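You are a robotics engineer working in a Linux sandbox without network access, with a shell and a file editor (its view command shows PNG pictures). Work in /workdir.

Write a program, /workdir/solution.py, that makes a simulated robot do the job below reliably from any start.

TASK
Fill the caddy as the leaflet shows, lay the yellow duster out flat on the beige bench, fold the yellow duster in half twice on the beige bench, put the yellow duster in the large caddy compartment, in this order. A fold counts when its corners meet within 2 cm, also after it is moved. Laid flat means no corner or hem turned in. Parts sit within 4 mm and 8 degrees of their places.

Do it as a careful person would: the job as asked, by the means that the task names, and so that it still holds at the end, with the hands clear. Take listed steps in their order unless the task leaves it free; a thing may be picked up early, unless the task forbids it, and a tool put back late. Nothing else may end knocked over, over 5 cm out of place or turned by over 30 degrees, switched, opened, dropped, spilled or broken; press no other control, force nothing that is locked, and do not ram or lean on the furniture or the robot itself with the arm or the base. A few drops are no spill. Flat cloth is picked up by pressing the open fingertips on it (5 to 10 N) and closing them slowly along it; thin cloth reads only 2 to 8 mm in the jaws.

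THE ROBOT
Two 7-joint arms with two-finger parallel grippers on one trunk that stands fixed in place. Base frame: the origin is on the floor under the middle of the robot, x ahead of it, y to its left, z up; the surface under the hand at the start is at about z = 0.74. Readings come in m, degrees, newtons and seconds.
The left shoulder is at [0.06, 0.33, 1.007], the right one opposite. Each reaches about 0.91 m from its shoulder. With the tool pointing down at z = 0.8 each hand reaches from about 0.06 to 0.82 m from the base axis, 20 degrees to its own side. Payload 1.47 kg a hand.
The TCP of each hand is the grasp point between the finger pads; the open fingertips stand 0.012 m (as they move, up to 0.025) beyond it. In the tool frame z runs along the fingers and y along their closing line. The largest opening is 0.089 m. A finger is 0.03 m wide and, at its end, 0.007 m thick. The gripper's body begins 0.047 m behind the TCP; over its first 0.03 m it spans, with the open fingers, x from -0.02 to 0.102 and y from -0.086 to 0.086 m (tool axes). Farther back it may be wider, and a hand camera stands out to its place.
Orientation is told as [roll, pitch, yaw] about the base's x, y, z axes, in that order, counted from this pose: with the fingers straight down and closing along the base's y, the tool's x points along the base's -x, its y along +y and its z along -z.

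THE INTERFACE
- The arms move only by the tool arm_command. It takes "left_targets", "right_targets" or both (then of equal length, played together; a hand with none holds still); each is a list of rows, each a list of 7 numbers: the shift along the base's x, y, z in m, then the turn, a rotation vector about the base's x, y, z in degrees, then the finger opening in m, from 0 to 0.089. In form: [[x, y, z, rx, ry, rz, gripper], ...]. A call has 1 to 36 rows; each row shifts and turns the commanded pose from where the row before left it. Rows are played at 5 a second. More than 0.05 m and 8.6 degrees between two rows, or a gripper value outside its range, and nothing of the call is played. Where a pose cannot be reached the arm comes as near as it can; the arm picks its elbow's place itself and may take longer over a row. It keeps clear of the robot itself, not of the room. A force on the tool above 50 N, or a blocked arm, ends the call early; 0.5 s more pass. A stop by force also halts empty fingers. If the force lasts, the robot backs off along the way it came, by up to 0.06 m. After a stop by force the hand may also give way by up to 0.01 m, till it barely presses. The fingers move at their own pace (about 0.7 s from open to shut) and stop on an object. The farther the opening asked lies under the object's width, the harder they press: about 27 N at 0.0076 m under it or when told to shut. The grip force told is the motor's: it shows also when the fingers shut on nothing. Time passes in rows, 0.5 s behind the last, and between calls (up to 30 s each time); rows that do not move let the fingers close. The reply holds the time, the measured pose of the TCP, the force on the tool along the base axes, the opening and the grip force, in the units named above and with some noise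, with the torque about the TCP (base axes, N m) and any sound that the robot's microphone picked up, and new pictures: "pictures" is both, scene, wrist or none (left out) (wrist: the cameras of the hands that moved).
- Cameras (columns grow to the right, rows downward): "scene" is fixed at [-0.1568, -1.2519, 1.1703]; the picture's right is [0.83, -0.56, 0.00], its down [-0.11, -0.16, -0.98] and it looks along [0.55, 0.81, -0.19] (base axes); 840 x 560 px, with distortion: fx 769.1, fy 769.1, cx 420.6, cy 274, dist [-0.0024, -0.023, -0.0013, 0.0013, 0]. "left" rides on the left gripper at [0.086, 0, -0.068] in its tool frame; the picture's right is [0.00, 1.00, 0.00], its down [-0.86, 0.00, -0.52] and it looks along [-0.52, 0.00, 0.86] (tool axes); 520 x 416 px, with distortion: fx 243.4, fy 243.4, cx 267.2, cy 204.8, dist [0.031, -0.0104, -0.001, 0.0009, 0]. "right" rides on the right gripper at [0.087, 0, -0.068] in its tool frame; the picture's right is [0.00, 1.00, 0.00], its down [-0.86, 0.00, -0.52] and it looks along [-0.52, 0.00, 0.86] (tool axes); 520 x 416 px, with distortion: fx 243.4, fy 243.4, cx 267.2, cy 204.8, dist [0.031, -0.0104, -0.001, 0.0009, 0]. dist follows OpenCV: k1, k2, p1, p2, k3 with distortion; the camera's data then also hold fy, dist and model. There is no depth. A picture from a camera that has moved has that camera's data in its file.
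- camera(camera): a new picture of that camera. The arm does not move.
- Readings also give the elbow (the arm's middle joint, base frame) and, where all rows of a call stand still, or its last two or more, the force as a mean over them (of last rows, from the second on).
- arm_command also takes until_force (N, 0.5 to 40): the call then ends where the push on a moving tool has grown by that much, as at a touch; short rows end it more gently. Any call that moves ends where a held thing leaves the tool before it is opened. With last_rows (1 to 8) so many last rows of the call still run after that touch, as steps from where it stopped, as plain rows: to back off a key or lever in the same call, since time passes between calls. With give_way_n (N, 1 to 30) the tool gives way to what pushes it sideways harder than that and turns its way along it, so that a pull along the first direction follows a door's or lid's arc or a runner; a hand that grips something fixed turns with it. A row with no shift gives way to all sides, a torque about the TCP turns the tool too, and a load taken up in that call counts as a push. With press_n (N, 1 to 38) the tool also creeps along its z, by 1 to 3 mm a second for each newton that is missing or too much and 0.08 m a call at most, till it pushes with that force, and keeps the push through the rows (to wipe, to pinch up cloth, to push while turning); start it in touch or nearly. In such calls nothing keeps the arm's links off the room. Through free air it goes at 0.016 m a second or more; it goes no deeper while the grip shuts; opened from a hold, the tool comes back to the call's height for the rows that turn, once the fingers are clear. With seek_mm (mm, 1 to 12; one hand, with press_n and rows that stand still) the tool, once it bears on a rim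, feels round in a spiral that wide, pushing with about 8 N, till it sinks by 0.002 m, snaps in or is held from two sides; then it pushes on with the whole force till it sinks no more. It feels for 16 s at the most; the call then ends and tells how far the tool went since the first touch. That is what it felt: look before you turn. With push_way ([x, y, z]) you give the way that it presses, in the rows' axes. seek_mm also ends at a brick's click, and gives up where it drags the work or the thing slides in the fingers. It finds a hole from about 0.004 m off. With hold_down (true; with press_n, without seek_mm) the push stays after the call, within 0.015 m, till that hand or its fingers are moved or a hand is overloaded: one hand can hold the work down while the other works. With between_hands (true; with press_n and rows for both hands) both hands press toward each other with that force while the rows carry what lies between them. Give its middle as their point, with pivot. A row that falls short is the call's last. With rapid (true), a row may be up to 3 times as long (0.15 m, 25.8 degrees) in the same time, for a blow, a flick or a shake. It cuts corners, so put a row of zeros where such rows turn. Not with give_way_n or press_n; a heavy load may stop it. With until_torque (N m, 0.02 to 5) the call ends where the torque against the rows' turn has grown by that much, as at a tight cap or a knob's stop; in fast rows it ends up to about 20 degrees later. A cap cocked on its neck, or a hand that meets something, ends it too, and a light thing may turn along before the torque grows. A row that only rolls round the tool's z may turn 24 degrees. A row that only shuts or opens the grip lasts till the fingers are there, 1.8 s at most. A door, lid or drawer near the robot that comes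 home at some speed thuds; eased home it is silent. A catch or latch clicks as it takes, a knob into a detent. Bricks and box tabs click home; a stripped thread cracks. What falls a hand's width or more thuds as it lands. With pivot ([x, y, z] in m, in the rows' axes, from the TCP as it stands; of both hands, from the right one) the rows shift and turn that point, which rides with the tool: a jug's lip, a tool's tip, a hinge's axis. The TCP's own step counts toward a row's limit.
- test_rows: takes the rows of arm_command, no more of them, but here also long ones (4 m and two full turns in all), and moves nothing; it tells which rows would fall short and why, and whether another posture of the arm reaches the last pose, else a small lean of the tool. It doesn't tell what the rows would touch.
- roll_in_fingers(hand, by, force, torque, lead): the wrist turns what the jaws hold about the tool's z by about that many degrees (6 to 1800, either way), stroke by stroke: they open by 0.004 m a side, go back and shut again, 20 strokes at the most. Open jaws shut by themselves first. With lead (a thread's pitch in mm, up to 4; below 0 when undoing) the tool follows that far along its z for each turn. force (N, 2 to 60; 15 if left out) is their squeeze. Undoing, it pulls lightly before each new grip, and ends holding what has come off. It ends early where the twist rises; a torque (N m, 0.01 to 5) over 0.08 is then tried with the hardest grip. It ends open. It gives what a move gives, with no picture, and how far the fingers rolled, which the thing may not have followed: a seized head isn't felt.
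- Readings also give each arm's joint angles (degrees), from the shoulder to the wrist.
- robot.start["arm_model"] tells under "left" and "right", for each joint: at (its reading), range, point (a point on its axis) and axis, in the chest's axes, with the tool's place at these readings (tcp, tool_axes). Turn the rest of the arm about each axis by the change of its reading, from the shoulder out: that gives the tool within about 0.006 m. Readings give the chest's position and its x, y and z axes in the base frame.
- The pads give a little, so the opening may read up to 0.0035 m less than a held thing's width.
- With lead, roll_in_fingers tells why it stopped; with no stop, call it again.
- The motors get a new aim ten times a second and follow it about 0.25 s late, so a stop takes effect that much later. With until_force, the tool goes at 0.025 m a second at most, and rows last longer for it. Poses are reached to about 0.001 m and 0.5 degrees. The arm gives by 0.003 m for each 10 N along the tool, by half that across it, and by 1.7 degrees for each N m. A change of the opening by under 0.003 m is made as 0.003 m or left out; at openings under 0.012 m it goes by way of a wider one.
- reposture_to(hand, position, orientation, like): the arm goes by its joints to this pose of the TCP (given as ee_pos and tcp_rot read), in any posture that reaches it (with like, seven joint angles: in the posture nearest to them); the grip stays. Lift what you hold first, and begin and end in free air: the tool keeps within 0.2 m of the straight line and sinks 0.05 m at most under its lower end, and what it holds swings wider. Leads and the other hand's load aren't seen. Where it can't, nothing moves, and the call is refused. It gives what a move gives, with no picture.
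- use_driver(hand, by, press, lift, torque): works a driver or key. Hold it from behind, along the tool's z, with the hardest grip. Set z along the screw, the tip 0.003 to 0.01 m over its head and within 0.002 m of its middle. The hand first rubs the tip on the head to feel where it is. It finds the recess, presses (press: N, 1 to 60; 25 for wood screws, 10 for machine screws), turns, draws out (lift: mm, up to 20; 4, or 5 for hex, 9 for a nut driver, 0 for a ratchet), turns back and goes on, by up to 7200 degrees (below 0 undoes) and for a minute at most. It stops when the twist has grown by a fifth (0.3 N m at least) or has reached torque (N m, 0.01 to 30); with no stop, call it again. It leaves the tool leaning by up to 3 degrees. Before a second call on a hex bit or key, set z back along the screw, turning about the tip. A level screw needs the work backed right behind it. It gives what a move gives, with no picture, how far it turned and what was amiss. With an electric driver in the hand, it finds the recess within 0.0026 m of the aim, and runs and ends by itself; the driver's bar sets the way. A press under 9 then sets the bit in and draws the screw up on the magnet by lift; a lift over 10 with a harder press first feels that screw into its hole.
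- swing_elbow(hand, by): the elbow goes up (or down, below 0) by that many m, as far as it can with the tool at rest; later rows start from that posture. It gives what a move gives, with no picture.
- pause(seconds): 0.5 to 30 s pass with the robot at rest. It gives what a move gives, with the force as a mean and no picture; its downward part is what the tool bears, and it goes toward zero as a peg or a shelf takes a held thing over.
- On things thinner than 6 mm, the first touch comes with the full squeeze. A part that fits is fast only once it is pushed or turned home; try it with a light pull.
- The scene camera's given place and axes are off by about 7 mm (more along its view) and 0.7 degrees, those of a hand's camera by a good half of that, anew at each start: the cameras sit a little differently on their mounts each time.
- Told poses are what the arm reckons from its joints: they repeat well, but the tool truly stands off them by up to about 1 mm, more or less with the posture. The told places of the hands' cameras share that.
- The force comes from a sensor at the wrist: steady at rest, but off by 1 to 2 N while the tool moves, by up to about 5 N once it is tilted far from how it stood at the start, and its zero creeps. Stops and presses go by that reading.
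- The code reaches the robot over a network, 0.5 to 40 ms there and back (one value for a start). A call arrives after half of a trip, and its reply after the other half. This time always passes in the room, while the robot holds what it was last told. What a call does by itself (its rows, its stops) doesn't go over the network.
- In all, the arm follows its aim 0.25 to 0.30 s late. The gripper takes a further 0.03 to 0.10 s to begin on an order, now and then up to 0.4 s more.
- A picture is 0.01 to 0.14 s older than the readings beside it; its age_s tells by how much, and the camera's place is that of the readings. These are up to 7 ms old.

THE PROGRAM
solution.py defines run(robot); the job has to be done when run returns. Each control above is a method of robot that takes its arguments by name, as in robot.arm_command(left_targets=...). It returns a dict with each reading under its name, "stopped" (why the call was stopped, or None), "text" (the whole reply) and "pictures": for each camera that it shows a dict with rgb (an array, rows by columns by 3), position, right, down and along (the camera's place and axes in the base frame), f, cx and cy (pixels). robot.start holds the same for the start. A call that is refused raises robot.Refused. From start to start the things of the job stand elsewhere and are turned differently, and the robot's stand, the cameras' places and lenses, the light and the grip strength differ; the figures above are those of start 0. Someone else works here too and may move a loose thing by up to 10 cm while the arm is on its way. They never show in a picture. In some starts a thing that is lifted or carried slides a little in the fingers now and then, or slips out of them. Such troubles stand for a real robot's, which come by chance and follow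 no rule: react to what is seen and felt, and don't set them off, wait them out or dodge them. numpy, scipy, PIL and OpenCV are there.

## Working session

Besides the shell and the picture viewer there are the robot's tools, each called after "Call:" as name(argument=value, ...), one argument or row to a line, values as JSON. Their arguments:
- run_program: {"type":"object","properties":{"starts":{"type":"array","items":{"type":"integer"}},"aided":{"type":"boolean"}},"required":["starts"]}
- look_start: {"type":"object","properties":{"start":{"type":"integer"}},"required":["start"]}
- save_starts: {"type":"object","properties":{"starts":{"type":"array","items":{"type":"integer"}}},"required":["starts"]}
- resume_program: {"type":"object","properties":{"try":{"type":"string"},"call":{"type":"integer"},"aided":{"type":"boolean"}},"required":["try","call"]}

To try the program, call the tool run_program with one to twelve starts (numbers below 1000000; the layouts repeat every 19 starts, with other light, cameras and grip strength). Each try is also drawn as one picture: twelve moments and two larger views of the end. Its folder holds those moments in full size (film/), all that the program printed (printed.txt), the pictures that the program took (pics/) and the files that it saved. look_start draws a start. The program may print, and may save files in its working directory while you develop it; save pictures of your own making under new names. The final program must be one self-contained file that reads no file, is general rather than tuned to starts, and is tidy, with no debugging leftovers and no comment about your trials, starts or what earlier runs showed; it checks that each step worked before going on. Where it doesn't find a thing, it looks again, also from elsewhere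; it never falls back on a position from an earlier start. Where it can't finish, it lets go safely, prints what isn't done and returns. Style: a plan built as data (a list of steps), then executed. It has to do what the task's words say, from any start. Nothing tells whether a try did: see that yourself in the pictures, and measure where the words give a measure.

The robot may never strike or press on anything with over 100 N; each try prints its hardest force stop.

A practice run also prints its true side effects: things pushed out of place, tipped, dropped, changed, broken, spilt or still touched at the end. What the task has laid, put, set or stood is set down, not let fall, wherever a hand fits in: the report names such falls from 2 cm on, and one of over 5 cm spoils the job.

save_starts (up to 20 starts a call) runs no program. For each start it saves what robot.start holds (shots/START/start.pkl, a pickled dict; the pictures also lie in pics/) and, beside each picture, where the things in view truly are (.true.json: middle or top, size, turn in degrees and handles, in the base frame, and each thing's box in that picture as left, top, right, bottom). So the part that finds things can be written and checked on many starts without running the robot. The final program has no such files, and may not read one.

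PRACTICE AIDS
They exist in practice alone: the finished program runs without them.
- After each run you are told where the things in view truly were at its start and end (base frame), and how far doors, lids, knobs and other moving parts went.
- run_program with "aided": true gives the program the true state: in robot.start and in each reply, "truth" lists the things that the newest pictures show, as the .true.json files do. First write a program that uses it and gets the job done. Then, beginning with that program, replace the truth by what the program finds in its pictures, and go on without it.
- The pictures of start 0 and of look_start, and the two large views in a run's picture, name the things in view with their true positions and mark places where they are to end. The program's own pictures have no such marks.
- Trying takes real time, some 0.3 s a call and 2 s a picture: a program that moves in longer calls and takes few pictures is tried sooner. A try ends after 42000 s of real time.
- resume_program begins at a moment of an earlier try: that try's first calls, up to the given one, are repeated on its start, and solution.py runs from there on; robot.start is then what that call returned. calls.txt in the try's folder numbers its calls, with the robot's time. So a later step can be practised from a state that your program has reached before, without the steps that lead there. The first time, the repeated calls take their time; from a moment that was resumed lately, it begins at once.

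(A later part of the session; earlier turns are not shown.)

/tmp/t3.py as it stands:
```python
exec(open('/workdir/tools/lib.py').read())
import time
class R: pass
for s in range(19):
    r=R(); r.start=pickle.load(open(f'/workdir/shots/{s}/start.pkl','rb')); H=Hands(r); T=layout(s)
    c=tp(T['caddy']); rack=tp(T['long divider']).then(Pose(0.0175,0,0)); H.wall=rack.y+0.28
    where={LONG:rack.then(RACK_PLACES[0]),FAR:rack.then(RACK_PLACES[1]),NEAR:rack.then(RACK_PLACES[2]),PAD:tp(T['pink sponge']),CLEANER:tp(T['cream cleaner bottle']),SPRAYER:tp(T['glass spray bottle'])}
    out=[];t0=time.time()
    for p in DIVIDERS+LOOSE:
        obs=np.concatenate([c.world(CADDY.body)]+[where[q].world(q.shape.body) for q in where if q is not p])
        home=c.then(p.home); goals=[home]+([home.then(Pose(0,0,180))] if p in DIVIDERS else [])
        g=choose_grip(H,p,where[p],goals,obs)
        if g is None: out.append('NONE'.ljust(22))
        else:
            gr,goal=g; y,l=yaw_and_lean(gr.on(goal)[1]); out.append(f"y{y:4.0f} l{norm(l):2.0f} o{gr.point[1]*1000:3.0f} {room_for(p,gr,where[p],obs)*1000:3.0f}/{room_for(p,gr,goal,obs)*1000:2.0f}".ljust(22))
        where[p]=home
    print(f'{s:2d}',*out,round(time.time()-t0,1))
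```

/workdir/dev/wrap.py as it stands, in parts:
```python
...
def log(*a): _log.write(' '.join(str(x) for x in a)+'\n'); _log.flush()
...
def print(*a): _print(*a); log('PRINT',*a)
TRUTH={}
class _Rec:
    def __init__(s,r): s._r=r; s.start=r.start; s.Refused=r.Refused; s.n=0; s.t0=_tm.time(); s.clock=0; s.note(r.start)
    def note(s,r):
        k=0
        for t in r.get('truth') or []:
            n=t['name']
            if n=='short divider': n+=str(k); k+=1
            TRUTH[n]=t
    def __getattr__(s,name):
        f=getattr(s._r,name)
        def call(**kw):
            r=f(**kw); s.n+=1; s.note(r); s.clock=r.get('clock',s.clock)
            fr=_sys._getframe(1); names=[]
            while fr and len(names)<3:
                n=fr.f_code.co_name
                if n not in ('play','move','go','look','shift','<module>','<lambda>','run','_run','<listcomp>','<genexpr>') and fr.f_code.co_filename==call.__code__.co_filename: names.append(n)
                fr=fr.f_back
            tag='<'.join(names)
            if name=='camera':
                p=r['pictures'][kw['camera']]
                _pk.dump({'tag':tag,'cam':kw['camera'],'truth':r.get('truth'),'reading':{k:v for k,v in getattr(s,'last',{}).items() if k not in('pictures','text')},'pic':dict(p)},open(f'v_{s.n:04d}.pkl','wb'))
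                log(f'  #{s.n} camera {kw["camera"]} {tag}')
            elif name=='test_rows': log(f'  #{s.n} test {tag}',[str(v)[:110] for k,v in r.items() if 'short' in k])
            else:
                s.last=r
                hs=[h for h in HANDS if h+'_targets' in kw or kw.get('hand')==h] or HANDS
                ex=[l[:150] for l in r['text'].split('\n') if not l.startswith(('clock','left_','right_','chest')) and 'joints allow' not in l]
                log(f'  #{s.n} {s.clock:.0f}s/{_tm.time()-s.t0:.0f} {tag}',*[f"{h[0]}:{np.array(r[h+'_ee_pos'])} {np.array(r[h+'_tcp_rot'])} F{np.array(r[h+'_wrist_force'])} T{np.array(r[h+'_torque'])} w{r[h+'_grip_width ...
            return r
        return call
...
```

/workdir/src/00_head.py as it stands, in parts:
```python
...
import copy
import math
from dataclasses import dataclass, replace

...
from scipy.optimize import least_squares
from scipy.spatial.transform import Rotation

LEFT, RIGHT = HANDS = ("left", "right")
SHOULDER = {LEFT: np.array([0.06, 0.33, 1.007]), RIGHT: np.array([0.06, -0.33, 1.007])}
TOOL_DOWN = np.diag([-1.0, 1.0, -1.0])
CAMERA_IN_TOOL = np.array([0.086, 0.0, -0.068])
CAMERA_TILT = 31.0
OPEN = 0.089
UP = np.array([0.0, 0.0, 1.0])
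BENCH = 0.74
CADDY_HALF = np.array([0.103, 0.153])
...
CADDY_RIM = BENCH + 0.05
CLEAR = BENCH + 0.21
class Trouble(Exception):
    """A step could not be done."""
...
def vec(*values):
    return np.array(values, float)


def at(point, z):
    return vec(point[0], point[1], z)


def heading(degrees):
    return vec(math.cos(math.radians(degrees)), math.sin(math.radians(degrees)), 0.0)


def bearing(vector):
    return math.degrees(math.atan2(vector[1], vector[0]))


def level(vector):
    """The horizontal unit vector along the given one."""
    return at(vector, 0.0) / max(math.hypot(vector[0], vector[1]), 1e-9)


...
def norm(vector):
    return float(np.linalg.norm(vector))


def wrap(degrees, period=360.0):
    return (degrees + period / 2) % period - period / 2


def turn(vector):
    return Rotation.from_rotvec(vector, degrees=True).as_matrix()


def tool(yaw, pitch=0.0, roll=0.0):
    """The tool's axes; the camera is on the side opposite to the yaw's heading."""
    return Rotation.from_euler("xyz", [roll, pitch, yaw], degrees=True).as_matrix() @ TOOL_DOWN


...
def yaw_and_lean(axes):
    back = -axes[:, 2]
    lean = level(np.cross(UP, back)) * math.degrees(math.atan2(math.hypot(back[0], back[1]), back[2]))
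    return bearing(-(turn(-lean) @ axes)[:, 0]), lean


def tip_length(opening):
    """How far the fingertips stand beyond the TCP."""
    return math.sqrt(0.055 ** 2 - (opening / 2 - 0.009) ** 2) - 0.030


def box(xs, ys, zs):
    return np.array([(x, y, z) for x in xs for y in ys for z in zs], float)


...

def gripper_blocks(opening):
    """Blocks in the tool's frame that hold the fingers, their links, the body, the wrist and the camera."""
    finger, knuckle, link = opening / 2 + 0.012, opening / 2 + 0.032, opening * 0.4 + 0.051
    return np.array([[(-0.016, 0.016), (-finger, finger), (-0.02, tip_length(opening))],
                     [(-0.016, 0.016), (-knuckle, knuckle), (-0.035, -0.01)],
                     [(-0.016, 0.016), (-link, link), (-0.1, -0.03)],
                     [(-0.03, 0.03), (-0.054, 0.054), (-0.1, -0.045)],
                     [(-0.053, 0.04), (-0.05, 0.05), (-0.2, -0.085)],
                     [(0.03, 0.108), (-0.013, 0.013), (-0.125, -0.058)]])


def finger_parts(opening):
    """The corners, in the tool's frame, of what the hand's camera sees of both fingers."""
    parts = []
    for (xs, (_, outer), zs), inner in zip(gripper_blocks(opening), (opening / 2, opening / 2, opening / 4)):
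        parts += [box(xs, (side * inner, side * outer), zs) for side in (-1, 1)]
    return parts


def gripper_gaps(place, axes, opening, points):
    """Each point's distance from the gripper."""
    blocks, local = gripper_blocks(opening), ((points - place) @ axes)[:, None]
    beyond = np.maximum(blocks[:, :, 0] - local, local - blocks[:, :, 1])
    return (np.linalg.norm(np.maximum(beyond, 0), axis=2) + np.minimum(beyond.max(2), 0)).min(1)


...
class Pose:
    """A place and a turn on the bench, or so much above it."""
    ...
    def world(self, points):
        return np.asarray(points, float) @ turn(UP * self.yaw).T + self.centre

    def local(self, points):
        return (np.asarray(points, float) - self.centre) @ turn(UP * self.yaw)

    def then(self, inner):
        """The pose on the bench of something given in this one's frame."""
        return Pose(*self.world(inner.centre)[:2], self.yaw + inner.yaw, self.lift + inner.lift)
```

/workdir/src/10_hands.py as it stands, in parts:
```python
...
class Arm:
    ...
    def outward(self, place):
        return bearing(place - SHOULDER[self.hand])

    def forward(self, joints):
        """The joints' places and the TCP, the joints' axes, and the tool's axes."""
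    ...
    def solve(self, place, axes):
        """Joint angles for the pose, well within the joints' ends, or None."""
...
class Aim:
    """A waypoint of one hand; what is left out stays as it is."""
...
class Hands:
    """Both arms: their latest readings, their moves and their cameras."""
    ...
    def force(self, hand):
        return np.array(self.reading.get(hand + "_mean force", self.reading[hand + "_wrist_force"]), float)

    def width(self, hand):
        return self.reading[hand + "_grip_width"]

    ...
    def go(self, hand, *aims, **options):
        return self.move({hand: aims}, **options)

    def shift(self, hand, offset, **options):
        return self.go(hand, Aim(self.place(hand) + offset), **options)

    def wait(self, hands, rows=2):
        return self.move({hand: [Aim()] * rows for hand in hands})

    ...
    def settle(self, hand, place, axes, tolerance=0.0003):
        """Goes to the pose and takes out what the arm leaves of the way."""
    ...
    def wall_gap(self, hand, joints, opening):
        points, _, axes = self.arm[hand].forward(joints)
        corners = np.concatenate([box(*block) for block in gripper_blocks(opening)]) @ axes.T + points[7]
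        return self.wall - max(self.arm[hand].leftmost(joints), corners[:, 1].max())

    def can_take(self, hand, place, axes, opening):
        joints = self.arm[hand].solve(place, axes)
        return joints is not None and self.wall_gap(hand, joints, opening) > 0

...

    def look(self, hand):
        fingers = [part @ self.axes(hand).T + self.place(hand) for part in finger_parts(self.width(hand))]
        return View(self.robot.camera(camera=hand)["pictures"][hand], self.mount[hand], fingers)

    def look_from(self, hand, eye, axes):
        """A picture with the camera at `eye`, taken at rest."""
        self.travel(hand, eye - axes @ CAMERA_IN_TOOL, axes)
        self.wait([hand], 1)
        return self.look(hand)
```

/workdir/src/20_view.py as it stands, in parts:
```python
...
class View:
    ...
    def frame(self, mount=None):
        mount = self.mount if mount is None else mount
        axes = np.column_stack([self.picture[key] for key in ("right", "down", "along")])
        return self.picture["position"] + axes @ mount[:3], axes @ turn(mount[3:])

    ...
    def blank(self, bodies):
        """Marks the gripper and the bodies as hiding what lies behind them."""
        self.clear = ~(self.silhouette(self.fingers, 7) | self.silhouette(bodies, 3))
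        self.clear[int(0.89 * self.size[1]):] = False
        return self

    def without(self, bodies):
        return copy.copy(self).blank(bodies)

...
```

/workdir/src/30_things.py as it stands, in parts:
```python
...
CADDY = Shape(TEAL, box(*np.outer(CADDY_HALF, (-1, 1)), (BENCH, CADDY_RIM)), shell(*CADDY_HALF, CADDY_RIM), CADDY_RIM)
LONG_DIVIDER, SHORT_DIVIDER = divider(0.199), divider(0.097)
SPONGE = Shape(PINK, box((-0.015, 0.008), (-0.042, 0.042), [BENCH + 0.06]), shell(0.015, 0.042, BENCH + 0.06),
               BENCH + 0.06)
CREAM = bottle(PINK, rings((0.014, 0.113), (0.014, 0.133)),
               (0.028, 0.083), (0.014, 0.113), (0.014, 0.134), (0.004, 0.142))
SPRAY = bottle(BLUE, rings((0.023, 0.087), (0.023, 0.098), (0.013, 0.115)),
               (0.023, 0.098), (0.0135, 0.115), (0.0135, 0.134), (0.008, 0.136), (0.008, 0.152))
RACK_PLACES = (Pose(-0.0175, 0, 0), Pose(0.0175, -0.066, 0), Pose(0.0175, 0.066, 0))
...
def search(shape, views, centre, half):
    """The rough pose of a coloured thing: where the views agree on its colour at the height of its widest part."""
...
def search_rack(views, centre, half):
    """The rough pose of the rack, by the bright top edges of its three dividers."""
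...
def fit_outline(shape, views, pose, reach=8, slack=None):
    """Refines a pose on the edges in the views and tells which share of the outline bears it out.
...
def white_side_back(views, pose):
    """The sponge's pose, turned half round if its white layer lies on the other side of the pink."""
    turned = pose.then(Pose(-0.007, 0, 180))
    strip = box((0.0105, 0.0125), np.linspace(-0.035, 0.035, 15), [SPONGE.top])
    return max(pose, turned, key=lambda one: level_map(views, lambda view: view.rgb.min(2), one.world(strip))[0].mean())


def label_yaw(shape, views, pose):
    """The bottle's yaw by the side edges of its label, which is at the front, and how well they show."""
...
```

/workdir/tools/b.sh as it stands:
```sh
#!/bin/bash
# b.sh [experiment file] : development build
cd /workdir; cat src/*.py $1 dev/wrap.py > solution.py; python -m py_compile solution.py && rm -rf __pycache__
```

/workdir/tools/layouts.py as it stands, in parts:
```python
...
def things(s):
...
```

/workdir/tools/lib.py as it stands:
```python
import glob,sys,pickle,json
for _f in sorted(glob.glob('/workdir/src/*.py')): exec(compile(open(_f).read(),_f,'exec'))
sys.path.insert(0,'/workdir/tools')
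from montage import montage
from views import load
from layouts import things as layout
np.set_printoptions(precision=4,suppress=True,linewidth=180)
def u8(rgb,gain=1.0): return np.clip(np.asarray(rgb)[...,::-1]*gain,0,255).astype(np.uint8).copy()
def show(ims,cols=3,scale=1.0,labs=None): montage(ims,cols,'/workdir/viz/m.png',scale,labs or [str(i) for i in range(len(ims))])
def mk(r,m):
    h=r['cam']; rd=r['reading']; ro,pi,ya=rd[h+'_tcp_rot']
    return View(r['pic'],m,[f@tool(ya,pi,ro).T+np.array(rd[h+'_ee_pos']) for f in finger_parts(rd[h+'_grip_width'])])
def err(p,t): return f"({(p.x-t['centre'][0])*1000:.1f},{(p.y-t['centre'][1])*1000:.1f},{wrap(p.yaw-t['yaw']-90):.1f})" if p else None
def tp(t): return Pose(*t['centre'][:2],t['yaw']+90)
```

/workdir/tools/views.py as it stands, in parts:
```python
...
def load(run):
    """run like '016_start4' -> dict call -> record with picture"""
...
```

View /workdir/viz/m.png

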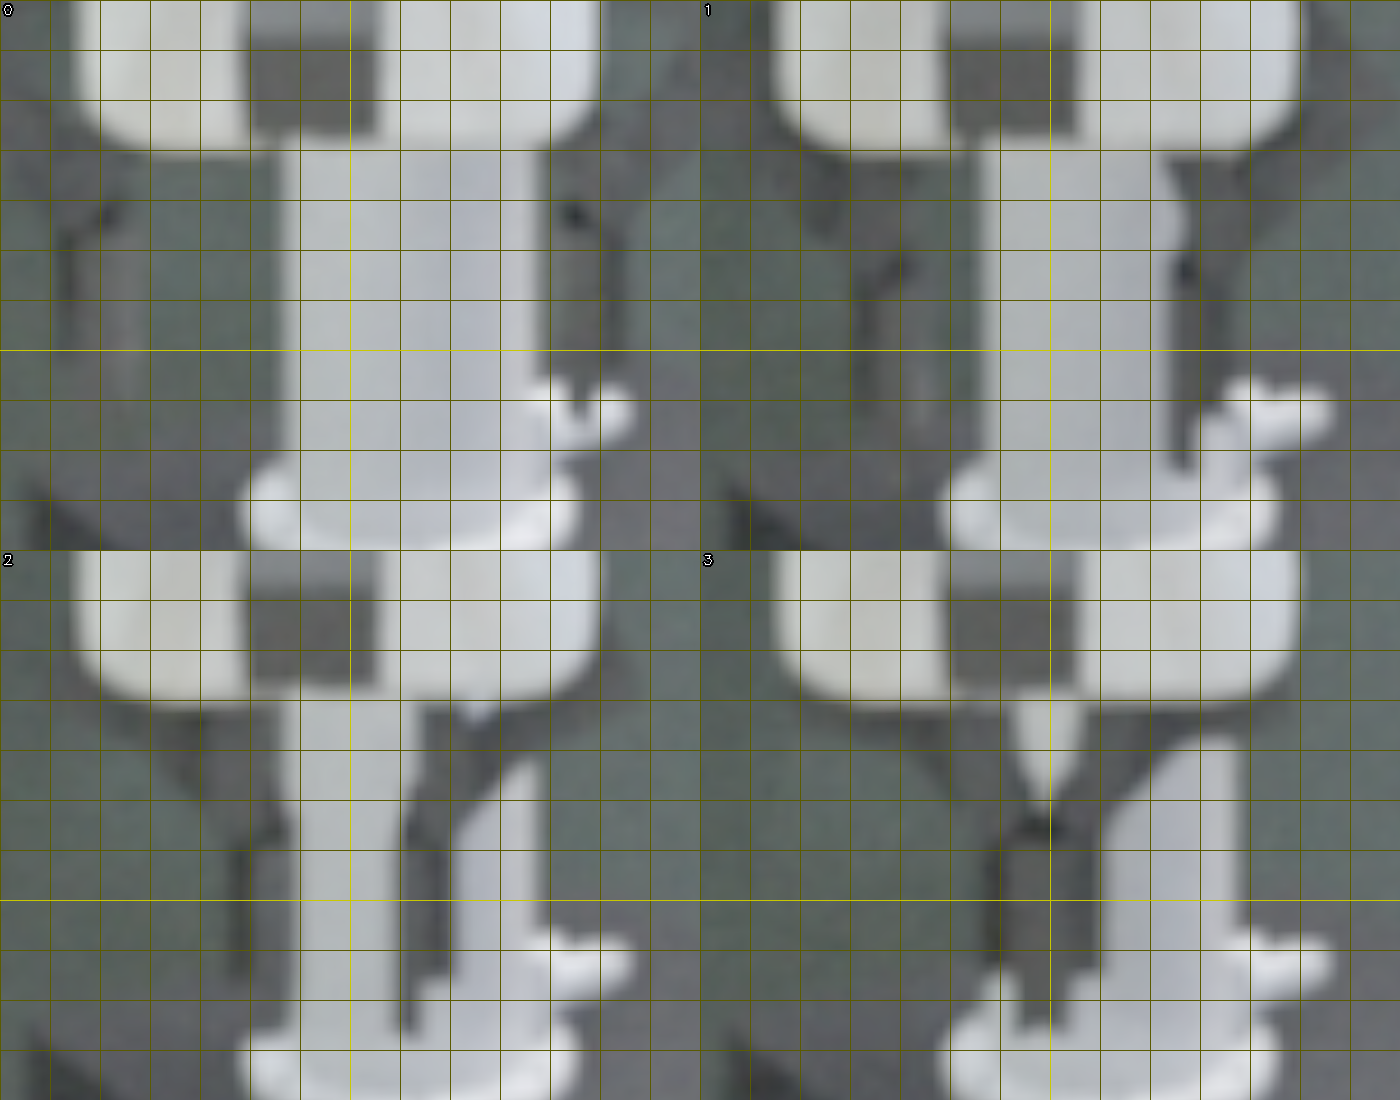

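```bash
cd /workdir; python - <<'EOF'
p='src/00_head.py'; s=open(p).read()
a=s.index('def gripper_blocks'); b=s.index('def gripper_gaps')
s=s[:a]+'''def gripper_blocks(opening):
    """Blocks in the tool's frame that hold the pads, fingers, knuckles and links, the body, wrist and camera."""
    pad, finger, knuckle = opening / 2 + vec(0.007, 0.012, 0.032)
    link, tip = opening * 0.4 + 0.051, tip_length(opening)
    return np.array([[(-0.016, 0.016), (-pad, pad), (-0.02, tip)],
                     [(-0.016, 0.016), (-finger, finger), (-0.02, tip - 0.011)],
                     [(-0.016, 0.016), (-knuckle, knuckle), (-0.035, -0.01)],
                     [(-0.016, 0.016), (-link, link), (-0.1, -0.03)],
                     [(-0.03, 0.03), (-0.054, 0.054), (-0.1, -0.045)],
                     [(-0.053, 0.04), (-0.05, 0.05), (-0.2, -0.085)],
                     [(0.03, 0.108), (-0.013, 0.013), (-0.125, -0.058)]])


def finger_parts(opening):
    """The corners, in the tool's frame, of what the hand's camera sees of both fingers."""
    parts = []
    for (xs, (_, outer), zs), inner in zip(gripper_blocks(opening), vec(0.5, 0.5, 0.5, 0.25) * opening):
        parts += [box(xs, (side * inner, side * outer), zs) for side in (-1, 1)]
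    return parts


'''+s[b:]
s=s.replace('from scipy.spatial.transform','from scipy.spatial import cKDTree\nfrom scipy.spatial.transform')
open(p,'w').write(s)

p='src/10_hands.py'; s=open(p).read()
a=s.index('    def can_take'); b=s.index('    def look(')
s=s[:a]+'''    def posture(self, hand, place, axes, opening=OPEN):
        """Joint angles for the pose that keep the arm off the side wall, or None."""
        joints = self.arm[hand].solve(place, axes)
        return joints if joints is not None and self.wall_gap(hand, joints, opening) > 0 else None

    def route(self, hand, start, goal, opening):
        """The postures to pass between two; near the side wall the arm first swings away from it."""
        for swing in range(0, 50, 5):
            legs = [joints + vec(swing, 0, 0, 0, 0, 0, 0) for joints in (start, goal)]
            if all(self.wall_gap(hand, between, opening) > 0 for between in np.linspace(*legs, 14)[1:-1]):
                break
        return [start, *legs, goal] if swing else [start, goal]

    def travel(self, hand, place, axes):
        """A long way through free air, by the joints; tells whether nothing stopped it."""
        goal = self.arm[hand].solve(place, axes)
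        if goal is None:
            raise Trouble(f"the {hand} hand cannot reach {np.round(place, 2)}")
        for joints in self.route(hand, self.joints(hand), goal, self.opening[hand])[1:]:
            points, _, its_axes = self.arm[hand].forward(joints)
            angles = Rotation.from_matrix(its_axes @ TOOL_DOWN).as_euler("xyz", degrees=True)
            try:
                self.reading = self.robot.reposture_to(hand=hand, position=points[7].tolist(),
                                                       orientation=angles.tolist(), like=joints.tolist())
            except self.robot.Refused:
                self.go(hand, Aim(points[7], its_axes))
            if self.reading["stopped"]:
                return False
        return True

    def rise(self, hand, z=CLEAR):
        """Goes up to the height; where the arm is too short for that, it draws in on the way."""
        place, path = self.place(hand), []
        for height in np.arange(z, place[2] + 0.004, -0.03)[::-1]:
            for _ in range(3):
                if self.arm[hand].solve(at(place, height), self.axes(hand)) is None and norm(place[:2]) > 0.6:
                    place = place + 0.01 * level(SHOULDER[hand] - place)
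            path.append(Aim(at(place, height)))
        return not path or self.go(hand, *path)

    def park(self, hand):
        self.rise(hand)
        self.travel(hand, SHOULDER[hand] + vec(0.33, 0.0, 0.05), tool(180.0))

'''+s[b:]
a=s.index('    def look_from')
s=s[:a]+'''    def look_from(self, hand, place, axes):
        """A picture taken at rest with the tool at that pose."""
        self.rise(hand)
        self.travel(hand, place, axes)
        self.wait([hand], 1)
        return self.look(hand)
'''
open(p,'w').write(s)
EOF
cat > src/40_grips.py <<'EOF'


# ---------------------------------------------------------------- choosing a grip

@dataclass(eq=False)
class Part:
    """One part of the kit: its place in the caddy's frame, and how the jaws take it."""
    name: str
    shape: Shape
    home: Pose
    width: float
    approach: float
    grip_depths: tuple
    grip_offsets: tuple = (0.0,)


LONG = Part("long divider", LONG_DIVIDER, Pose(0, -0.046, 90), 0.003, 0.016, (0.02,),
            (0.0, 0.02, -0.02, 0.04, -0.04, 0.06, -0.06))
FAR = Part("far short divider", SHORT_DIVIDER, Pose(0.034, -0.101, 0), 0.003, 0.014, (0.018, 0.0075),
           (0.0, 0.012, -0.012, 0.024, -0.024))
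NEAR = replace(FAR, name="near short divider", home=Pose(-0.034, -0.101, 0))
PAD = Part("sponge", SPONGE, Pose(-0.0678, -0.1003, 0, 0.003), 0.03, 0.05, (0.018,), (0.0, 0.012, -0.012))
CLEANER = Part("cream cleaner", CREAM, Pose(0, -0.1003, 0, 0.003), 0.028, 0.05, (0.027,))
SPRAYER = Part("glass spray", SPRAY, Pose(0.0678, -0.1003, 0, 0.003), 0.027, 0.05, (0.035,))
DIVIDERS, LOOSE = (LONG, FAR, NEAR), (PAD, CLEANER, SPRAYER)


@dataclass
class Grip:
    """The tool's pose in the frame of the part that it holds."""
    point: np.ndarray
    axes: np.ndarray
    cost: float = 0.0

    def on(self, pose, lift=0.0):
        return pose.world(self.point) + UP * lift, turn(UP * pose.yaw) @ self.axes

    def holding(self, points, place, axes):
        """Where the part's points are with the tool at that pose."""
        return (points - self.point) @ self.axes @ axes.T + place


def grips_of(part):
    """All ways to take a standing part from above."""
    yaws = range(0, 360, 15) if part.shape.round else (90, 270)
    for yaw, pitch, offset, depth in product(yaws, (0, 10, -10, 20, -20, 30, -30), part.grip_offsets, part.grip_depths):
        axes = tool(yaw, pitch)
        point = vec(0.0, offset, part.shape.top - depth + 0.006) - (tip_length(part.width) - 0.006) * axes[:, 2]
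        yield Grip(point, axes, abs(pitch) / 10 + abs(offset) / 0.03 + (part.grip_depths[0] - depth) / 0.01)


def room_for(part, grip, pose, obstacles):
    """The least gap between the gripper and the obstacles on its way down to the grip."""
    near = obstacles[np.linalg.norm((obstacles - pose.world(grip.point))[:, :2], axis=1) < 0.19]
    return min(gripper_gaps(*grip.on(pose, up), part.approach, near).min(initial=1.0) for up in (0.0, 0.03, 0.06))


def carrying_lift(hands, part, grip, start, goal, obstacles):
    """The highest lift within reach at which part and gripper pass over all obstacles; or None."""
    tree = cKDTree(obstacles)
    for lift in (0.18, 0.15, 0.12, 0.09):
        ends = [hands.posture(LEFT, *grip.on(pose, lift), part.approach) for pose in (goal, start)]
        if any(joints is None for joints in ends):
            continue
        route = hands.route(LEFT, *ends[::-1], part.width)
        for joints in np.concatenate([np.linspace(*leg, 10) for leg in zip(route, route[1:])]):
            points, _, axes = hands.arm[LEFT].forward(joints)
            if min(tree.query(grip.holding(part.shape.body, points[7], axes))[0].min(),
                   gripper_gaps(points[7], axes, part.width, obstacles).min()) < 0.015:
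                return None
        return lift
    return None


def choose_grip(hands, part, start, goals, obstacles):
    """The best grip that takes the part from its start to one of the goals, that goal and the lift; or None."""
    options, tall = [], obstacles[obstacles[:, 2] > CADDY_RIM + 0.005]
    for grip in grips_of(part):
        room = room_for(part, grip, start, obstacles)
        for goal in goals if room > 0.002 else []:
            least, cost = min(room, room_for(part, grip, goal, tall)), grip.cost
            for place, axes in (grip.on(start), grip.on(goal)):
                wrist = abs((yaw_and_lean(axes)[0] - hands.arm[LEFT].outward(place)) % 360 - 180)
                cost += wrist / 180 + max(wrist - 140, 0) / 10
            if least > 0.002:
                options.append((cost + max(0.008 - least, 0) / 0.002, grip, goal))
    for _, grip, goal in sorted(options, key=lambda option: option[0]):
        if all(hands.posture(LEFT, *grip.on(pose), part.approach) is not None for pose in (goal, start)):
            lift = carrying_lift(hands, part, grip, start, goal, obstacles)
            if lift:
                return grip, goal, lift
    return None
EOF
sed -i 's/^import math$/import math/; s/^from dataclasses import dataclass, replace$/from dataclasses import dataclass, replace\nfrom itertools import product/' src/00_head.py
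sed -i 's/gr,goal=g;/gr,goal,lf=g;/; s/1000:2.0f}".ljust(22)/1000:2.0f} {lf}".ljust(28)/; s/ljust(22)/ljust(28)/' /tmp/t3.py; python /tmp/t3.py
```

```text
 0 y 180 l 0 o-20  14/59 0.18   y  90 l 0 o  0  12/33 0.18   y  90 l 0 o  0  12/32 0.18   y  90 l 0 o  0  87/ 0 0.18   y-165 l 0 o  0  70/64 0.18   y -60 l10 o  3 127/11 0.12   1.7
 1 y 180 l 0 o  0   8/59 0.18   y  90 l 0 o  0  13/33 0.18   y  90 l 0 o  0  13/32 0.18   y -90 l 0 o  0  57/ 0 0.18   y 150 l 0 o  0  76/62 0.18   y 165 l10 o -1 135/35 0.18   1.3
 2 y 180 l 0 o  0  10/59 0.18   y -90 l 0 o  0  13/33 0.18   y -90 l 0 o  0  13/32 0.18   y -90 l 0 o  0  38/ 0 0.18   y-165 l 0 o  0 120/64 0.18   y-165 l10 o -1 125/33 0.18   1.9
 3 y-179 l 0 o-20  11/59 0.18   y -89 l 0 o  0  11/33 0.18   y -89 l 0 o  0   9/32 0.18   y -89 l 0 o  0  73/ 0 0.18   y-134 l 0 o  0 107/60 0.18   y-179 l 0 o  0 129/37 0.18   1.4
 4 y-179 l 0 o-40   9/47 0.18   y  91 l 0 o  0  13/33 0.18   y  91 l 0 o  0  13/32 0.18   y -89 l 0 o  0 107/ 0 0.18   y 166 l 0 o  0  57/64 0.18   y  76 l 0 o  0 126/11 0.18   1.4
 5 y-179 l 0 o  0  14/59 0.18   y  91 l 0 o  0   8/33 0.15   y  91 l 0 o  0   6/32 0.18   y  91 l 0 o  0  13/ 0 0.18   y-164 l 0 o  0 124/64 0.15   y  46 l20 o -5 108/14 0.15   1.7
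 6 y 179 l 0 o 40  14/47 0.18   y  89 l 0 o  0  13/33 0.18   y  89 l 0 o  0  13/32 0.18   y  89 l 0 o 12  87/ 0 0.18   y-166 l10 o  1 130/67 0.18   y-136 l 0 o  0 142/20 0.18   1.2
 7 y-179 l 0 o 20  14/59 0.18   NONE                         NONE                         y -89 l 0 o  0  67/ 0 0.18   y 166 l 0 o  0 114/64 0.18   y-104 l 0 o  0 1000/11 0.12  1.2
 8 y 180 l 0 o  0  14/59 0.18   y  90 l 0 o  0  13/33 0.12   y  90 l 0 o  0  13/32 0.18   y -90 l 0 o  0  25/ 0 0.18   y-135 l 0 o  0  42/60 0.12   y 135 l20 o  5 109/14 0.15   2.0
 9 y-179 l 0 o 20  14/59 0.18   y  91 l 0 o  0  12/33 0.18   y  91 l 0 o  0   9/32 0.18   y  91 l 0 o  0  39/ 0 0.18   y -89 l 0 o  0  94/61 0.18   y-179 l 0 o  0 136/37 0.18   1.2
10 y 178 l 0 o  0  12/59 0.18   y -92 l 0 o  0   8/33 0.15   y -92 l 0 o  0  12/32 0.18   y -92 l 0 o  0  34/ 0 0.18   y 133 l 0 o  0 104/60 0.15   y 178 l20 o  0 117/31 0.18   1.9
11 y 180 l10 o-57   4/27 0.18   y  90 l 0 o  0  13/33 0.18   y  90 l 0 o  0  13/32 0.18   y -90 l 0 o  0  50/ 0 0.18   y  60 l 0 o  0  78/60 0.18   y 135 l 0 o  0 132/20 0.18   1.4
12 y 180 l 0 o  0  14/59 0.18   y  90 l 0 o  0  13/33 0.18   y  90 l 0 o  0  13/32 0.18   y  90 l 0 o  0  86/ 0 0.18   y-135 l 0 o  0 112/60 0.18   y 150 l10 o  2  71/26 0.18   1.3
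13 y 180 l 0 o  0  10/59 0.18   y -90 l 0 o  0  13/33 0.18   y -90 l 0 o  0  13/32 0.18   NONE                         y-150 l 0 o  0 126/62 0.18   y-165 l 0 o  0 124/35 0.18   1.4
14 y 180 l 0 o  0  12/59 0.18   y -90 l 0 o  0  13/33 0.18   y -90 l 0 o  0  13/32 0.18   y  90 l20 o -6  83/ 0 0.18   y-165 l 0 o  0  99/64 0.18   y-165 l 0 o  0 150/35 0.18   1.2
15 y 180 l 0 o-20  13/59 0.18   y  90 l 0 o  0  13/33 0.18   y  90 l 0 o  0  13/32 0.18   y -90 l 0 o  0  58/ 0 0.18   y 135 l 0 o  0  78/60 0.18   y 120 l 0 o  0 114/15 0.18   1.4
16 y 180 l 0 o  0  14/59 0.18   y -90 l 0 o  0  13/33 0.18   y -90 l 0 o  0  13/32 0.18   y -90 l 0 o-12  12/ 0 0.18   y-135 l 0 o  0 140/60 0.18   y -60 l 0 o  0 158/15 0.18   1.1
17 y 179 l 0 o 20  14/59 0.18   y  89 l 0 o  0  10/33 0.18   y  89 l 0 o  0  13/32 0.18   y  89 l30 o  9  21/-0 0.18   y 119 l 0 o  0 117/60 0.18   y-151 l 0 o  0 121/29 0.18   1.5
18 y-178 l 0 o 40  10/47 0.18   y  92 l 0 o  0  12/33 0.18   y  92 l 0 o  0   8/32 0.18   y  92 l 0 o  0  52/ 0 0.18   y 137 l30 o  7  67/54 0.18   y-133 l10 o -2 136/17 0.18   2.0
```

```bash
cd /workdir; python - <<'EOF'
p='src/40_grips.py'; s=open(p).read()
s=s.replace('0.003, 0.014, (0.018, 0.0075)','0.003, 0.013, (0.018, 0.0065)')
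s=s.replace('(0.018,), (0.0, 0.012, -0.012))','(0.018,),\n           (0.0, 0.012, -0.012, 0.024, -0.024))')
s=s.replace('room > 0.002','room > 0.001').replace('least > 0.002','least > 0.001')
s=s.replace('''        yield Grip(point, axes, abs(pitch) / 10 + abs(offset) / 0.03 + (part.grip_depths[0] - depth) / 0.01)''',
'''        grip = Grip(point, axes, abs(pitch) / 10 + abs(offset) / 0.03 + (part.grip_depths[0] - depth) / 0.01)
        sights = (part.shape.outline - point) @ axes - CAMERA_IN_TOOL
        if part in DIVIDERS and (sights[:, 0] / sights[:, 2]).max() > 0.08:
            grip.cost += 3.0
        yield grip''')
open(p,'w').write(s)
EOF
python /tmp/t3.py | cut -c1-120; python -c "
import json;d=json.load(open('/workdir/shots/7/'+sorted(__import__('os').listdir('/workdir/shots/7'))[0])) if 0 else None
import sys;sys.path.insert(0,'/workdir/tools');from layouts import things;T=things(7);print(T['caddy'],T['long divider'],T['glass spray bottle'])"
```

```text
 0 y 180 l 0 o-20  14/59 0.18   y  90 l 0 o  0  13/33 0.18   y  90 l 0 o  0  13/32 0.18   y  90 l 0 o  0  87/ 0 0.18   y
 1 y 180 l10 o-17  12/57 0.18   y  90 l 0 o  0  13/33 0.18   y  90 l 0 o  0  13/32 0.18   y -90 l 0 o  0  57/ 0 0.18   y
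 2 y 180 l 0 o-20  14/59 0.18   y -90 l 0 o  0  13/33 0.18   y -90 l 0 o  0  13/32 0.18   y -90 l 0 o  0  38/ 0 0.18   y
 3 y-179 l 0 o-20  11/59 0.18   y -89 l 0 o  0  12/33 0.18   y -89 l 0 o  0  10/32 0.18   y -89 l 0 o  0  73/ 0 0.18   y
 4 y-179 l 0 o-60  14/27 0.18   y  91 l 0 o  0  13/33 0.18   y  91 l 0 o  0  13/32 0.18   y -89 l 0 o  0 107/ 0 0.18   y
 5 y-179 l 0 o 20  13/59 0.18   y  91 l 0 o  0   9/33 0.15   y  91 l 0 o  0   7/32 0.18   y  91 l 0 o  0  13/ 0 0.18   y
 6 y 179 l 0 o 40  14/47 0.18   y  89 l 0 o  0  13/33 0.18   y  89 l 0 o  0  13/32 0.18   y  89 l 0 o 12  87/ 0 0.18   y
 7 y-179 l 0 o 20   8/59 0.18   y  91 l 0 o  0   1/33 0.18   y  91 l 0 o  0   1/36 0.18   y -89 l 0 o  0  67/ 0 0.18   y
 8 y 180 l 0 o 20  13/59 0.15   y  90 l 0 o  0  13/33 0.12   y  90 l 0 o  0  13/32 0.18   y -90 l 0 o  0  25/ 0 0.18   y
 9 y-179 l 0 o 20  14/59 0.18   y  91 l 0 o  0  12/33 0.18   y  91 l 0 o  0  10/32 0.18   y  91 l 0 o  0  39/ 0 0.18   y
10 y 178 l 0 o 20  13/59 0.18   y -92 l 0 o  0   8/33 0.15   y -92 l 0 o  0  13/32 0.18   y -92 l 0 o  0  34/ 0 0.18   y
11 y 180 l 0 o 20   1/59 0.18   y  90 l 0 o  0  13/33 0.18   y  90 l 0 o  0  13/32 0.18   y -90 l 0 o  0  50/ 0 0.18   y
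12 y 180 l 0 o 20  14/59 0.18   y  90 l 0 o  0  13/33 0.18   y  90 l 0 o  0  13/32 0.18   y  90 l 0 o  0  86/ 0 0.18   y
13 y 180 l 0 o 20  14/59 0.18   y -90 l 0 o  0  13/33 0.18   y -90 l 0 o  0  13/32 0.18   y -90 l 0 o-24  12/ 0 0.18   y
14 y 180 l 0 o 20  14/59 0.18   y -90 l 0 o  0  13/33 0.18   y -90 l 0 o  0  13/32 0.18   y  90 l10 o-27  85/ 0 0.18   y
15 y 180 l 0 o-20  13/59 0.18   y  90 l 0 o  0  13/33 0.18   y  90 l 0 o  0  13/32 0.18   y -90 l 0 o  0  58/ 0 0.18   y
16 y 180 l 0 o 20  14/59 0.18   y -90 l 0 o  0  13/33 0.18   y -90 l 0 o  0  13/32 0.18   y -90 l 0 o-12  12/ 0 0.18   y
17 y 179 l 0 o 20  14/59 0.18   y  89 l 0 o  0  11/33 0.18   y  89 l 0 o  0  13/32 0.18   y  89 l30 o  9  21/-0 0.18   y
18 y-178 l 0 o 40  10/47 0.18   y  92 l 0 o  0  13/33 0.18   y  92 l 0 o  0   8/32 0.18   y  92 l 0 o  0  52/ 0 0.18   y
{'name': 'caddy', 'centre': [0.65, 0.412, 0.765], 'size': [0.306, 0.206, 0.05], 'yaw': -89.0, 'tilt': 0, 'foot_top_z': [0.74, 0.79], 'box': [469, 130, 537, 272]} {'name': 'long divider', 'centre': [0.494, 0.36, 0.765], 'size': [0.199, 0.003, 0.044], 'yaw': -90.0, 'tilt': 0, 'foot_top_z': [0.743, 0.787]} {'name': 'glass spray bottle', 'centre': [0.388, 0.132, 0.816], 'size': [0.046, 0.046, 0.152], 'yaw': 117.0, 'tilt': 0, 'foot_top_z': [0.74, 0.892], 'box': [481, -12, 508, -8]}
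```

```bash
cd /workdir; python - <<'EOF'
p='src/40_grips.py'; s=open(p).read()
a=s.index('def room_for'); b=s.index('def carrying_lift')
s=s[:a]+'''def room_for(part, grip, pose, obstacles):
    """The least gap between the obstacles and the gripper on its way down to the grip, less a margin for tall ones."""
    near = obstacles[np.linalg.norm((obstacles - pose.world(grip.point))[:, :2], axis=1) < 0.19]
    margins = 0.004 * (near[:, 2] > SPONGE.top + 0.004)
    return min((gripper_gaps(*grip.on(pose, up), part.approach, near) - margins).min(initial=1.0)
               for up in (0.0, 0.03, 0.06))


'''+s[b:]
open(p,'w').write(s)
p='src/10_hands.py'; s=open(p).read()
s+='''
    def look_at(self, hand, target, yaw, slant, distance):
        """A picture of the target along about that heading and that far from straight down; None if out of reach."""
        for change, less in product((0, 15, -15, 30, -30), (0, 8)):
            sight = heading(yaw + change) * math.sin(math.radians(slant - less)) - UP * math.cos(math.radians(slant - less))
            axes = tool(yaw + change, max(CAMERA_TILT - 8 - slant, 0))
            place = target - distance * sight - axes @ CAMERA_IN_TOOL
            place = place - sight * max(CLEAR - place[2], 0) / -sight[2]
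            if self.posture(hand, place, axes) is not None:
                return self.look_from(hand, place, axes)
        return None
'''
open(p,'w').write(s)
EOF
cat > src/50_scene.py <<'EOF'


# ---------------------------------------------------------------- keeping track of the kit

class Scene:
    """Where the caddy, the rack and the parts stand, as last seen by the left hand's camera."""

    def __init__(self, hands):
        self.hands = hands
        self.caddy = self.rack = None
        self.where = {}

    def home(self, part):
        return self.caddy.then(part.home)

    def obstacles(self, skip=None):
        heights = np.arange(0, 0.27, 0.015)
        leaflet = self.rack.world([(0.27 + 0.7 * height, y, BENCH + height)
                                   for height in heights for y in np.arange(-0.24, 0.241, 0.015)])
        return np.concatenate([leaflet, self.caddy.world(CADDY.body)]
                              + [pose.world(part.shape.body) for part, pose in self.where.items() if part is not skip])

    def uncovered(self, views, spot=None, skip=None):
        """The views without the loose parts that stand nearer to the camera than the spot."""
        return [view.without([pose.world(part.shape.body) for part, pose in self.where.items()
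                              if part in LOOSE and part is not skip and
                              (spot is None or norm((pose.centre - view.eye)[:2]) < norm((spot - view.eye)[:2]))])
                for view in views]

    def find_caddy(self, views, slack=None):
        views = self.uncovered(views)
        pose, support = fit_outline(CADDY, views, self.caddy, 14 if slack else 5, slack) if self.caddy else (None, 0)
        if support < 0.6:
            pose = search(CADDY, views, (0.6, 0.35), (0.3, 0.45))
            pose, support = fit_outline(CADDY, views, pose, 14, slack) if pose else (None, 0)
        if support < (0.6 if self.caddy else 0.2):
            return False
        before, self.caddy = self.caddy, pose
        for part, its_pose in self.where.items():
            if np.all(abs(before.local(its_pose.centre)[:2]) < CADDY_HALF):
                self.where[part] = pose.then(Pose(*before.local(its_pose.centre)[:2], its_pose.yaw - before.yaw,
                                                  its_pose.lift))
        return True

    def find_rack(self, views):
        self.rack = search_rack(views, (self.caddy.x - 0.16, self.caddy.y), (0.2, 0.3))
        if self.rack:
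            self.hands.wall = self.rack.y + 0.28
            self.where.update((part, self.rack.then(place)) for part, place in zip(DIVIDERS, RACK_PLACES))
        return self.rack is not None

    def follow(self, part, views, reach=5):
        """Refines the part's pose if it is seen at about its last known place."""
        if part not in self.where:
            return False
        pose = self.where[part]
        pose, support = fit_outline(part.shape, self.uncovered(views, pose.centre, part), pose, reach)
        if support > 0.4:
            self.where[part] = pose
        return support > 0.4

    def find(self, part, views):
        """Searches the bench for a loose part."""
        if part is not PAD and PAD in self.where:
            views = [view.without([self.where[PAD].world(SPONGE.body)]) for view in views]
        pose = search(part.shape, views, (self.rack.x + 0.03, self.rack.y - 0.12), (0.2, 0.42))
        if pose is None:
            return False
        pose.lift = part.home.lift * np.all(abs(self.caddy.local(pose.centre)[:2]) < CADDY_HALF)
        pose, support = fit_outline(part.shape, views, pose, 5)
        if support > 0.4:
            self.where[part] = white_side_back(views, pose) if part is PAD else pose
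        return support > 0.4

    def look_around(self):
        """Yields pictures of the caddy and the rack from all sides that the arm can get to."""
        for x, y, z, wrist, pitch in ((-0.05, -0.22, 1.1, 80, 10), (-0.22, -0.15, 1.15, 60, 10), (0.03, 0, 1.05, 170, 10),
                                      (-0.18, 0, 1.2, 170, 31), (-0.05, 0.12, 1.08, 250, 10), (-0.22, 0.15, 1.15, 300, 10)):
            eye = at(self.caddy.centre + vec(x, y, 0), z)
            eye[1] = min(eye[1], self.hands.wall - 0.05)
            axes = tool(self.hands.arm[LEFT].outward(eye) + wrist, pitch)
            if self.hands.posture(LEFT, eye - axes @ CAMERA_IN_TOOL, axes) is not None:
                yield self.hands.look_from(LEFT, eye - axes @ CAMERA_IN_TOOL, axes)

    def survey(self):
        """Finds the caddy, the rack and the parts, and learns from the caddy how the camera sits on the hand."""
        views = []
        for x, y in ((0.46, 0.33), (0.5, 0.1), (0.56, 0.3)):
            views.append(self.hands.look_from(LEFT, vec(x, y, 1.15), tool(180, CAMERA_TILT)))
            if self.find_caddy(views):
                break
        else:
            raise Trouble("the caddy was not found")
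        for view in self.look_around():
            views.append(view)
            if len(views) >= 3 and not self.rack:
                self.find_caddy(views, slack=(0.004, 0.4))
                self.find_rack(views)
        self.find_caddy(views, slack=(0.003, 0.3))
        views = [view.blank([]) for view in views]
        if not self.find_rack(views):
            raise Trouble("the rack with the dividers was not found")
        for part in LOOSE:
            if not self.find(part, views):
                self.hunt(part)

    def hunt(self, part):
        """Looks for a part from all sides; the other loose ones are followed on the way."""
        self.hands.rise(LEFT)
        self.hands.grip([LEFT], OPEN)
        views = list(self.look_around())
        self.find_caddy(views)
        seen = {one: self.follow(one, views) or one in LOOSE and self.find(one, views) for one in (*LOOSE, part)}
        if not seen[part]:
            raise Trouble(f"the {part.name} was not found")

    def read_label(self, part):
        """Walks round a bottle until an edge of its label shows well."""
        views, out = [], self.hands.arm[LEFT].outward(self.where[part].centre)
        for wrist in (180, 90, 270, 30, 330, 135, 225):
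            view = self.hands.look_at(LEFT, at(self.where[part].centre, BENCH + 0.07), out + wrist, 40, 0.3)
            views += [view] if view else []
            if view and not self.follow(part, [view], 8):
                if self.find(part, [view]):
                    views = [view]
                else:
                    self.hunt(part)
                    views = []
            pose = self.where[part]
            pose.yaw, strength = label_yaw(part.shape, self.uncovered(views, pose.centre, part), pose)
            if strength > 0.5:
                return
EOF
cat > src/60_caddy.py <<'EOF'


# ---------------------------------------------------------------- filling the caddy

class Packer:
    """Moves the kit's parts with the left hand."""

    def __init__(self, hands, scene):
        self.hands = hands
        self.scene = scene

    def fit(self, part):
        """Brings the part to its place in the caddy and checks it there."""
        for _ in range(5):
            if part.shape.round:
                self.scene.read_label(part)
            turns = (0, 180) if part in DIVIDERS else (0,)
            if self.move(part, lambda: [self.scene.home(part).then(Pose(0, 0, yaw)) for yaw in turns]):
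                if self.sits_right(part):
                    return
        raise Trouble(f"the {part.name} is not in its place")

    def move(self, part, goals):
        choice = choose_grip(self.hands, part, self.scene.where[part], goals(), self.scene.obstacles(part))
        if choice is None:
            raise Trouble(f"the {part.name} cannot be reached")
        grip, goal, lift = choice
        log('PLAN',part.name,self.scene.where[part],goal,lift,grip.point,yaw_and_lean(grip.axes))
        if not self.take(part, grip, lift):
            return False
        self.hands.travel(LEFT, *grip.on(goal, lift))
        return self.put(part, grip, self.scene.caddy.seen_from(goal), lift)

    def take(self, part, grip, lift):
        hands, scene = self.hands, self.scene
        planned = scene.where[part]
        hands.rise(LEFT)
        hands.travel(LEFT, *grip.on(planned, lift if part in DIVIDERS else 0.11))
        for up in (None, part.grip_depths[0] + 0.02):
            if up:
                hands.go(LEFT, Aim(*grip.on(scene.where[part], up)))
            hands.wait([LEFT], 1)
            ok = scene.follow(part, [hands.look(LEFT)])
            log('FOLLOW',part.name,ok,scene.where[part],terr(part,scene.where[part]))
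            if not ok or norm(scene.where[part].centre - planned.centre) > 0.006:
                scene.hunt(part)
                return False
        place, axes = grip.on(scene.where[part])
        hands.grip([LEFT], part.approach, 4)
        hands.settle(LEFT, place + UP * (part.grip_depths[0] + 0.004), axes)
        if not hands.go(LEFT, Aim(place), until_force=4.0):
            hands.rise(LEFT)
            return False
        hands.grip([LEFT], 0.0, 4)
        hands.shift(LEFT, UP * 0.05, step=0.015)
        hands.go(LEFT, Aim(place + UP * lift))
        return abs(hands.width(LEFT) - part.width) < 0.006

    def put(self, part, grip, inside, lift):
        hands, scene = self.hands, self.scene
        hands.go(LEFT, Aim(*grip.on(scene.caddy.then(inside), min(lift, 0.12))), Aim())
        for up in (0.0, 0.06):
            if up:
                hands.settle(LEFT, *grip.on(scene.caddy.then(inside), up))
            view = hands.look(LEFT)
            place, axes = hands.place(LEFT), hands.axes(LEFT)
            centre = grip.holding(np.zeros(3), place, axes)
            held = Pose(*centre[:2], bearing((axes @ grip.axes.T)[:, 0]), centre[2])
            scene.where.pop(part, None)
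            before = scene.caddy
            c, sup = fit_outline(CADDY, [view.without([held.world(part.shape.body)])], scene.caddy, 5)
            h, hs = fit_outline(part.shape, [view], held, 5)
            log('HOVER',up,'caddy',before.seen_from(c),round(sup,2),'held',held.seen_from(h),round(hs,2))
            if not up and sup > 0.5:
                scene.caddy = c
            if not up and part in DIVIDERS and hs > 0.5:
                fix = held.seen_from(h)
                grip = Grip(fix.local(grip.point), turn(-UP * fix.yaw) @ grip.axes)
        goal = scene.caddy.then(inside)
        hands.settle(LEFT, *grip.on(goal, 0.053 - goal.lift))
        hands.go(LEFT, Aim(*grip.on(goal, -0.004)), until_force=3.0)
        height = hands.place(LEFT)[2] - grip.on(goal)[0][2]
        log('DOWN',part.name,round(height,4),hands.force(LEFT),hands.reading['left_torque'])
        if height > 0.01:
            hands.look(LEFT)
            raise Trouble('blocked')
        hands.grip([LEFT], part.width + 0.01)
        hands.shift(LEFT, UP * 0.04, step=0.02)
        hands.go(LEFT, Aim(*grip.on(goal, lift), OPEN))
        scene.where[part] = goal
        return True

    def sits_right(self, part):
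        hands, scene = self.hands, self.scene
        views = [hands.look(LEFT), hands.look_at(LEFT, at(scene.where[part].centre, BENCH + 0.06), 60, 35, 0.32)]
        a = scene.find_caddy(views)
        b = scene.follow(part, views, 8)
        pose = scene.where[part]
        if part.shape.round:
            pose.yaw, strength = label_yaw(part.shape, scene.uncovered(views, pose.centre, part), pose)
            log('label',strength)
        miss = scene.home(part).seen_from(pose)
        log('SITS',part.name,a,b,miss,'true',terr(part,tpose('caddy').then(part.home)))
        return True
EOF
python - <<'EOF'
p='/workdir/src/00_head.py'; s=open(p).read()
s=s.rstrip('\n')+'''

    def seen_from(self, other):
        """The other pose in this one's frame."""
        x, y, lift = self.local(other.centre)
        return Pose(x, y, wrap(other.yaw - self.yaw), lift)
'''
s=s.replace('def seen_from(self, other)','def sees(self, other)')
open(p,'w').write(s)
p='/workdir/src/60_caddy.py'; s=open(p).read().replace('seen_from','sees'); open(p,'w').write(s)
p='/workdir/src/50_scene.py'; s=open(p).read()
s=s.replace('''pose.then(Pose(*before.local(its_pose.centre)[:2], its_pose.yaw - before.yaw,
                                                  its_pose.lift))''','pose.then(before.sees(its_pose))'); open(p,'w').write(s)
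p='/workdir/dev/wrap.py'; s=open(p).read()
s=s.replace('class _Rec:','''Pose.__repr__=lambda p:f"({p.x*1000:.1f},{p.y*1000:.1f},{wrap(p.yaw):.2f}"+(f",z{p.lift*1000:.0f})" if abs(p.lift)>1e-4 else ")")
def tpose(n): t=TRUTH.get(n); return Pose(*t['centre'][:2],t['yaw']+90) if t else Pose(0,0,0)
def terr(part,pose):
    """true pose seen from the given one"""
    ns={'long divider':['long divider'],'sponge':['pink sponge'],'cream cleaner':['cream cleaner bottle'],'glass spray':['glass spray bottle']}.get(part.name,['short divider0','short divider1'])
    return min((replace(pose,lift=0).sees(tpose(n)) for n in ns),key=lambda p:norm(p.centre))
class _Rec:''')
open(p,'w').write(s)
EOF
cat > dev/e.py <<'EOF'
def run(robot):
    H=Hands(robot); S=Scene(H); P=Packer(H,S)
    H.park(RIGHT)
    S.survey()
    log('SURVEY',H.mount[LEFT],tpose('caddy').sees(S.caddy),[terr(p,q) for p,q in S.where.items()])
    try:
        for p in DIVIDERS+LOOSE: P.fit(p)
    except Trouble as e: print('TROUBLE',e); return
    H.park(LEFT)
EOF
tools/b.sh dev/e.py
```

```text
(no output)
```

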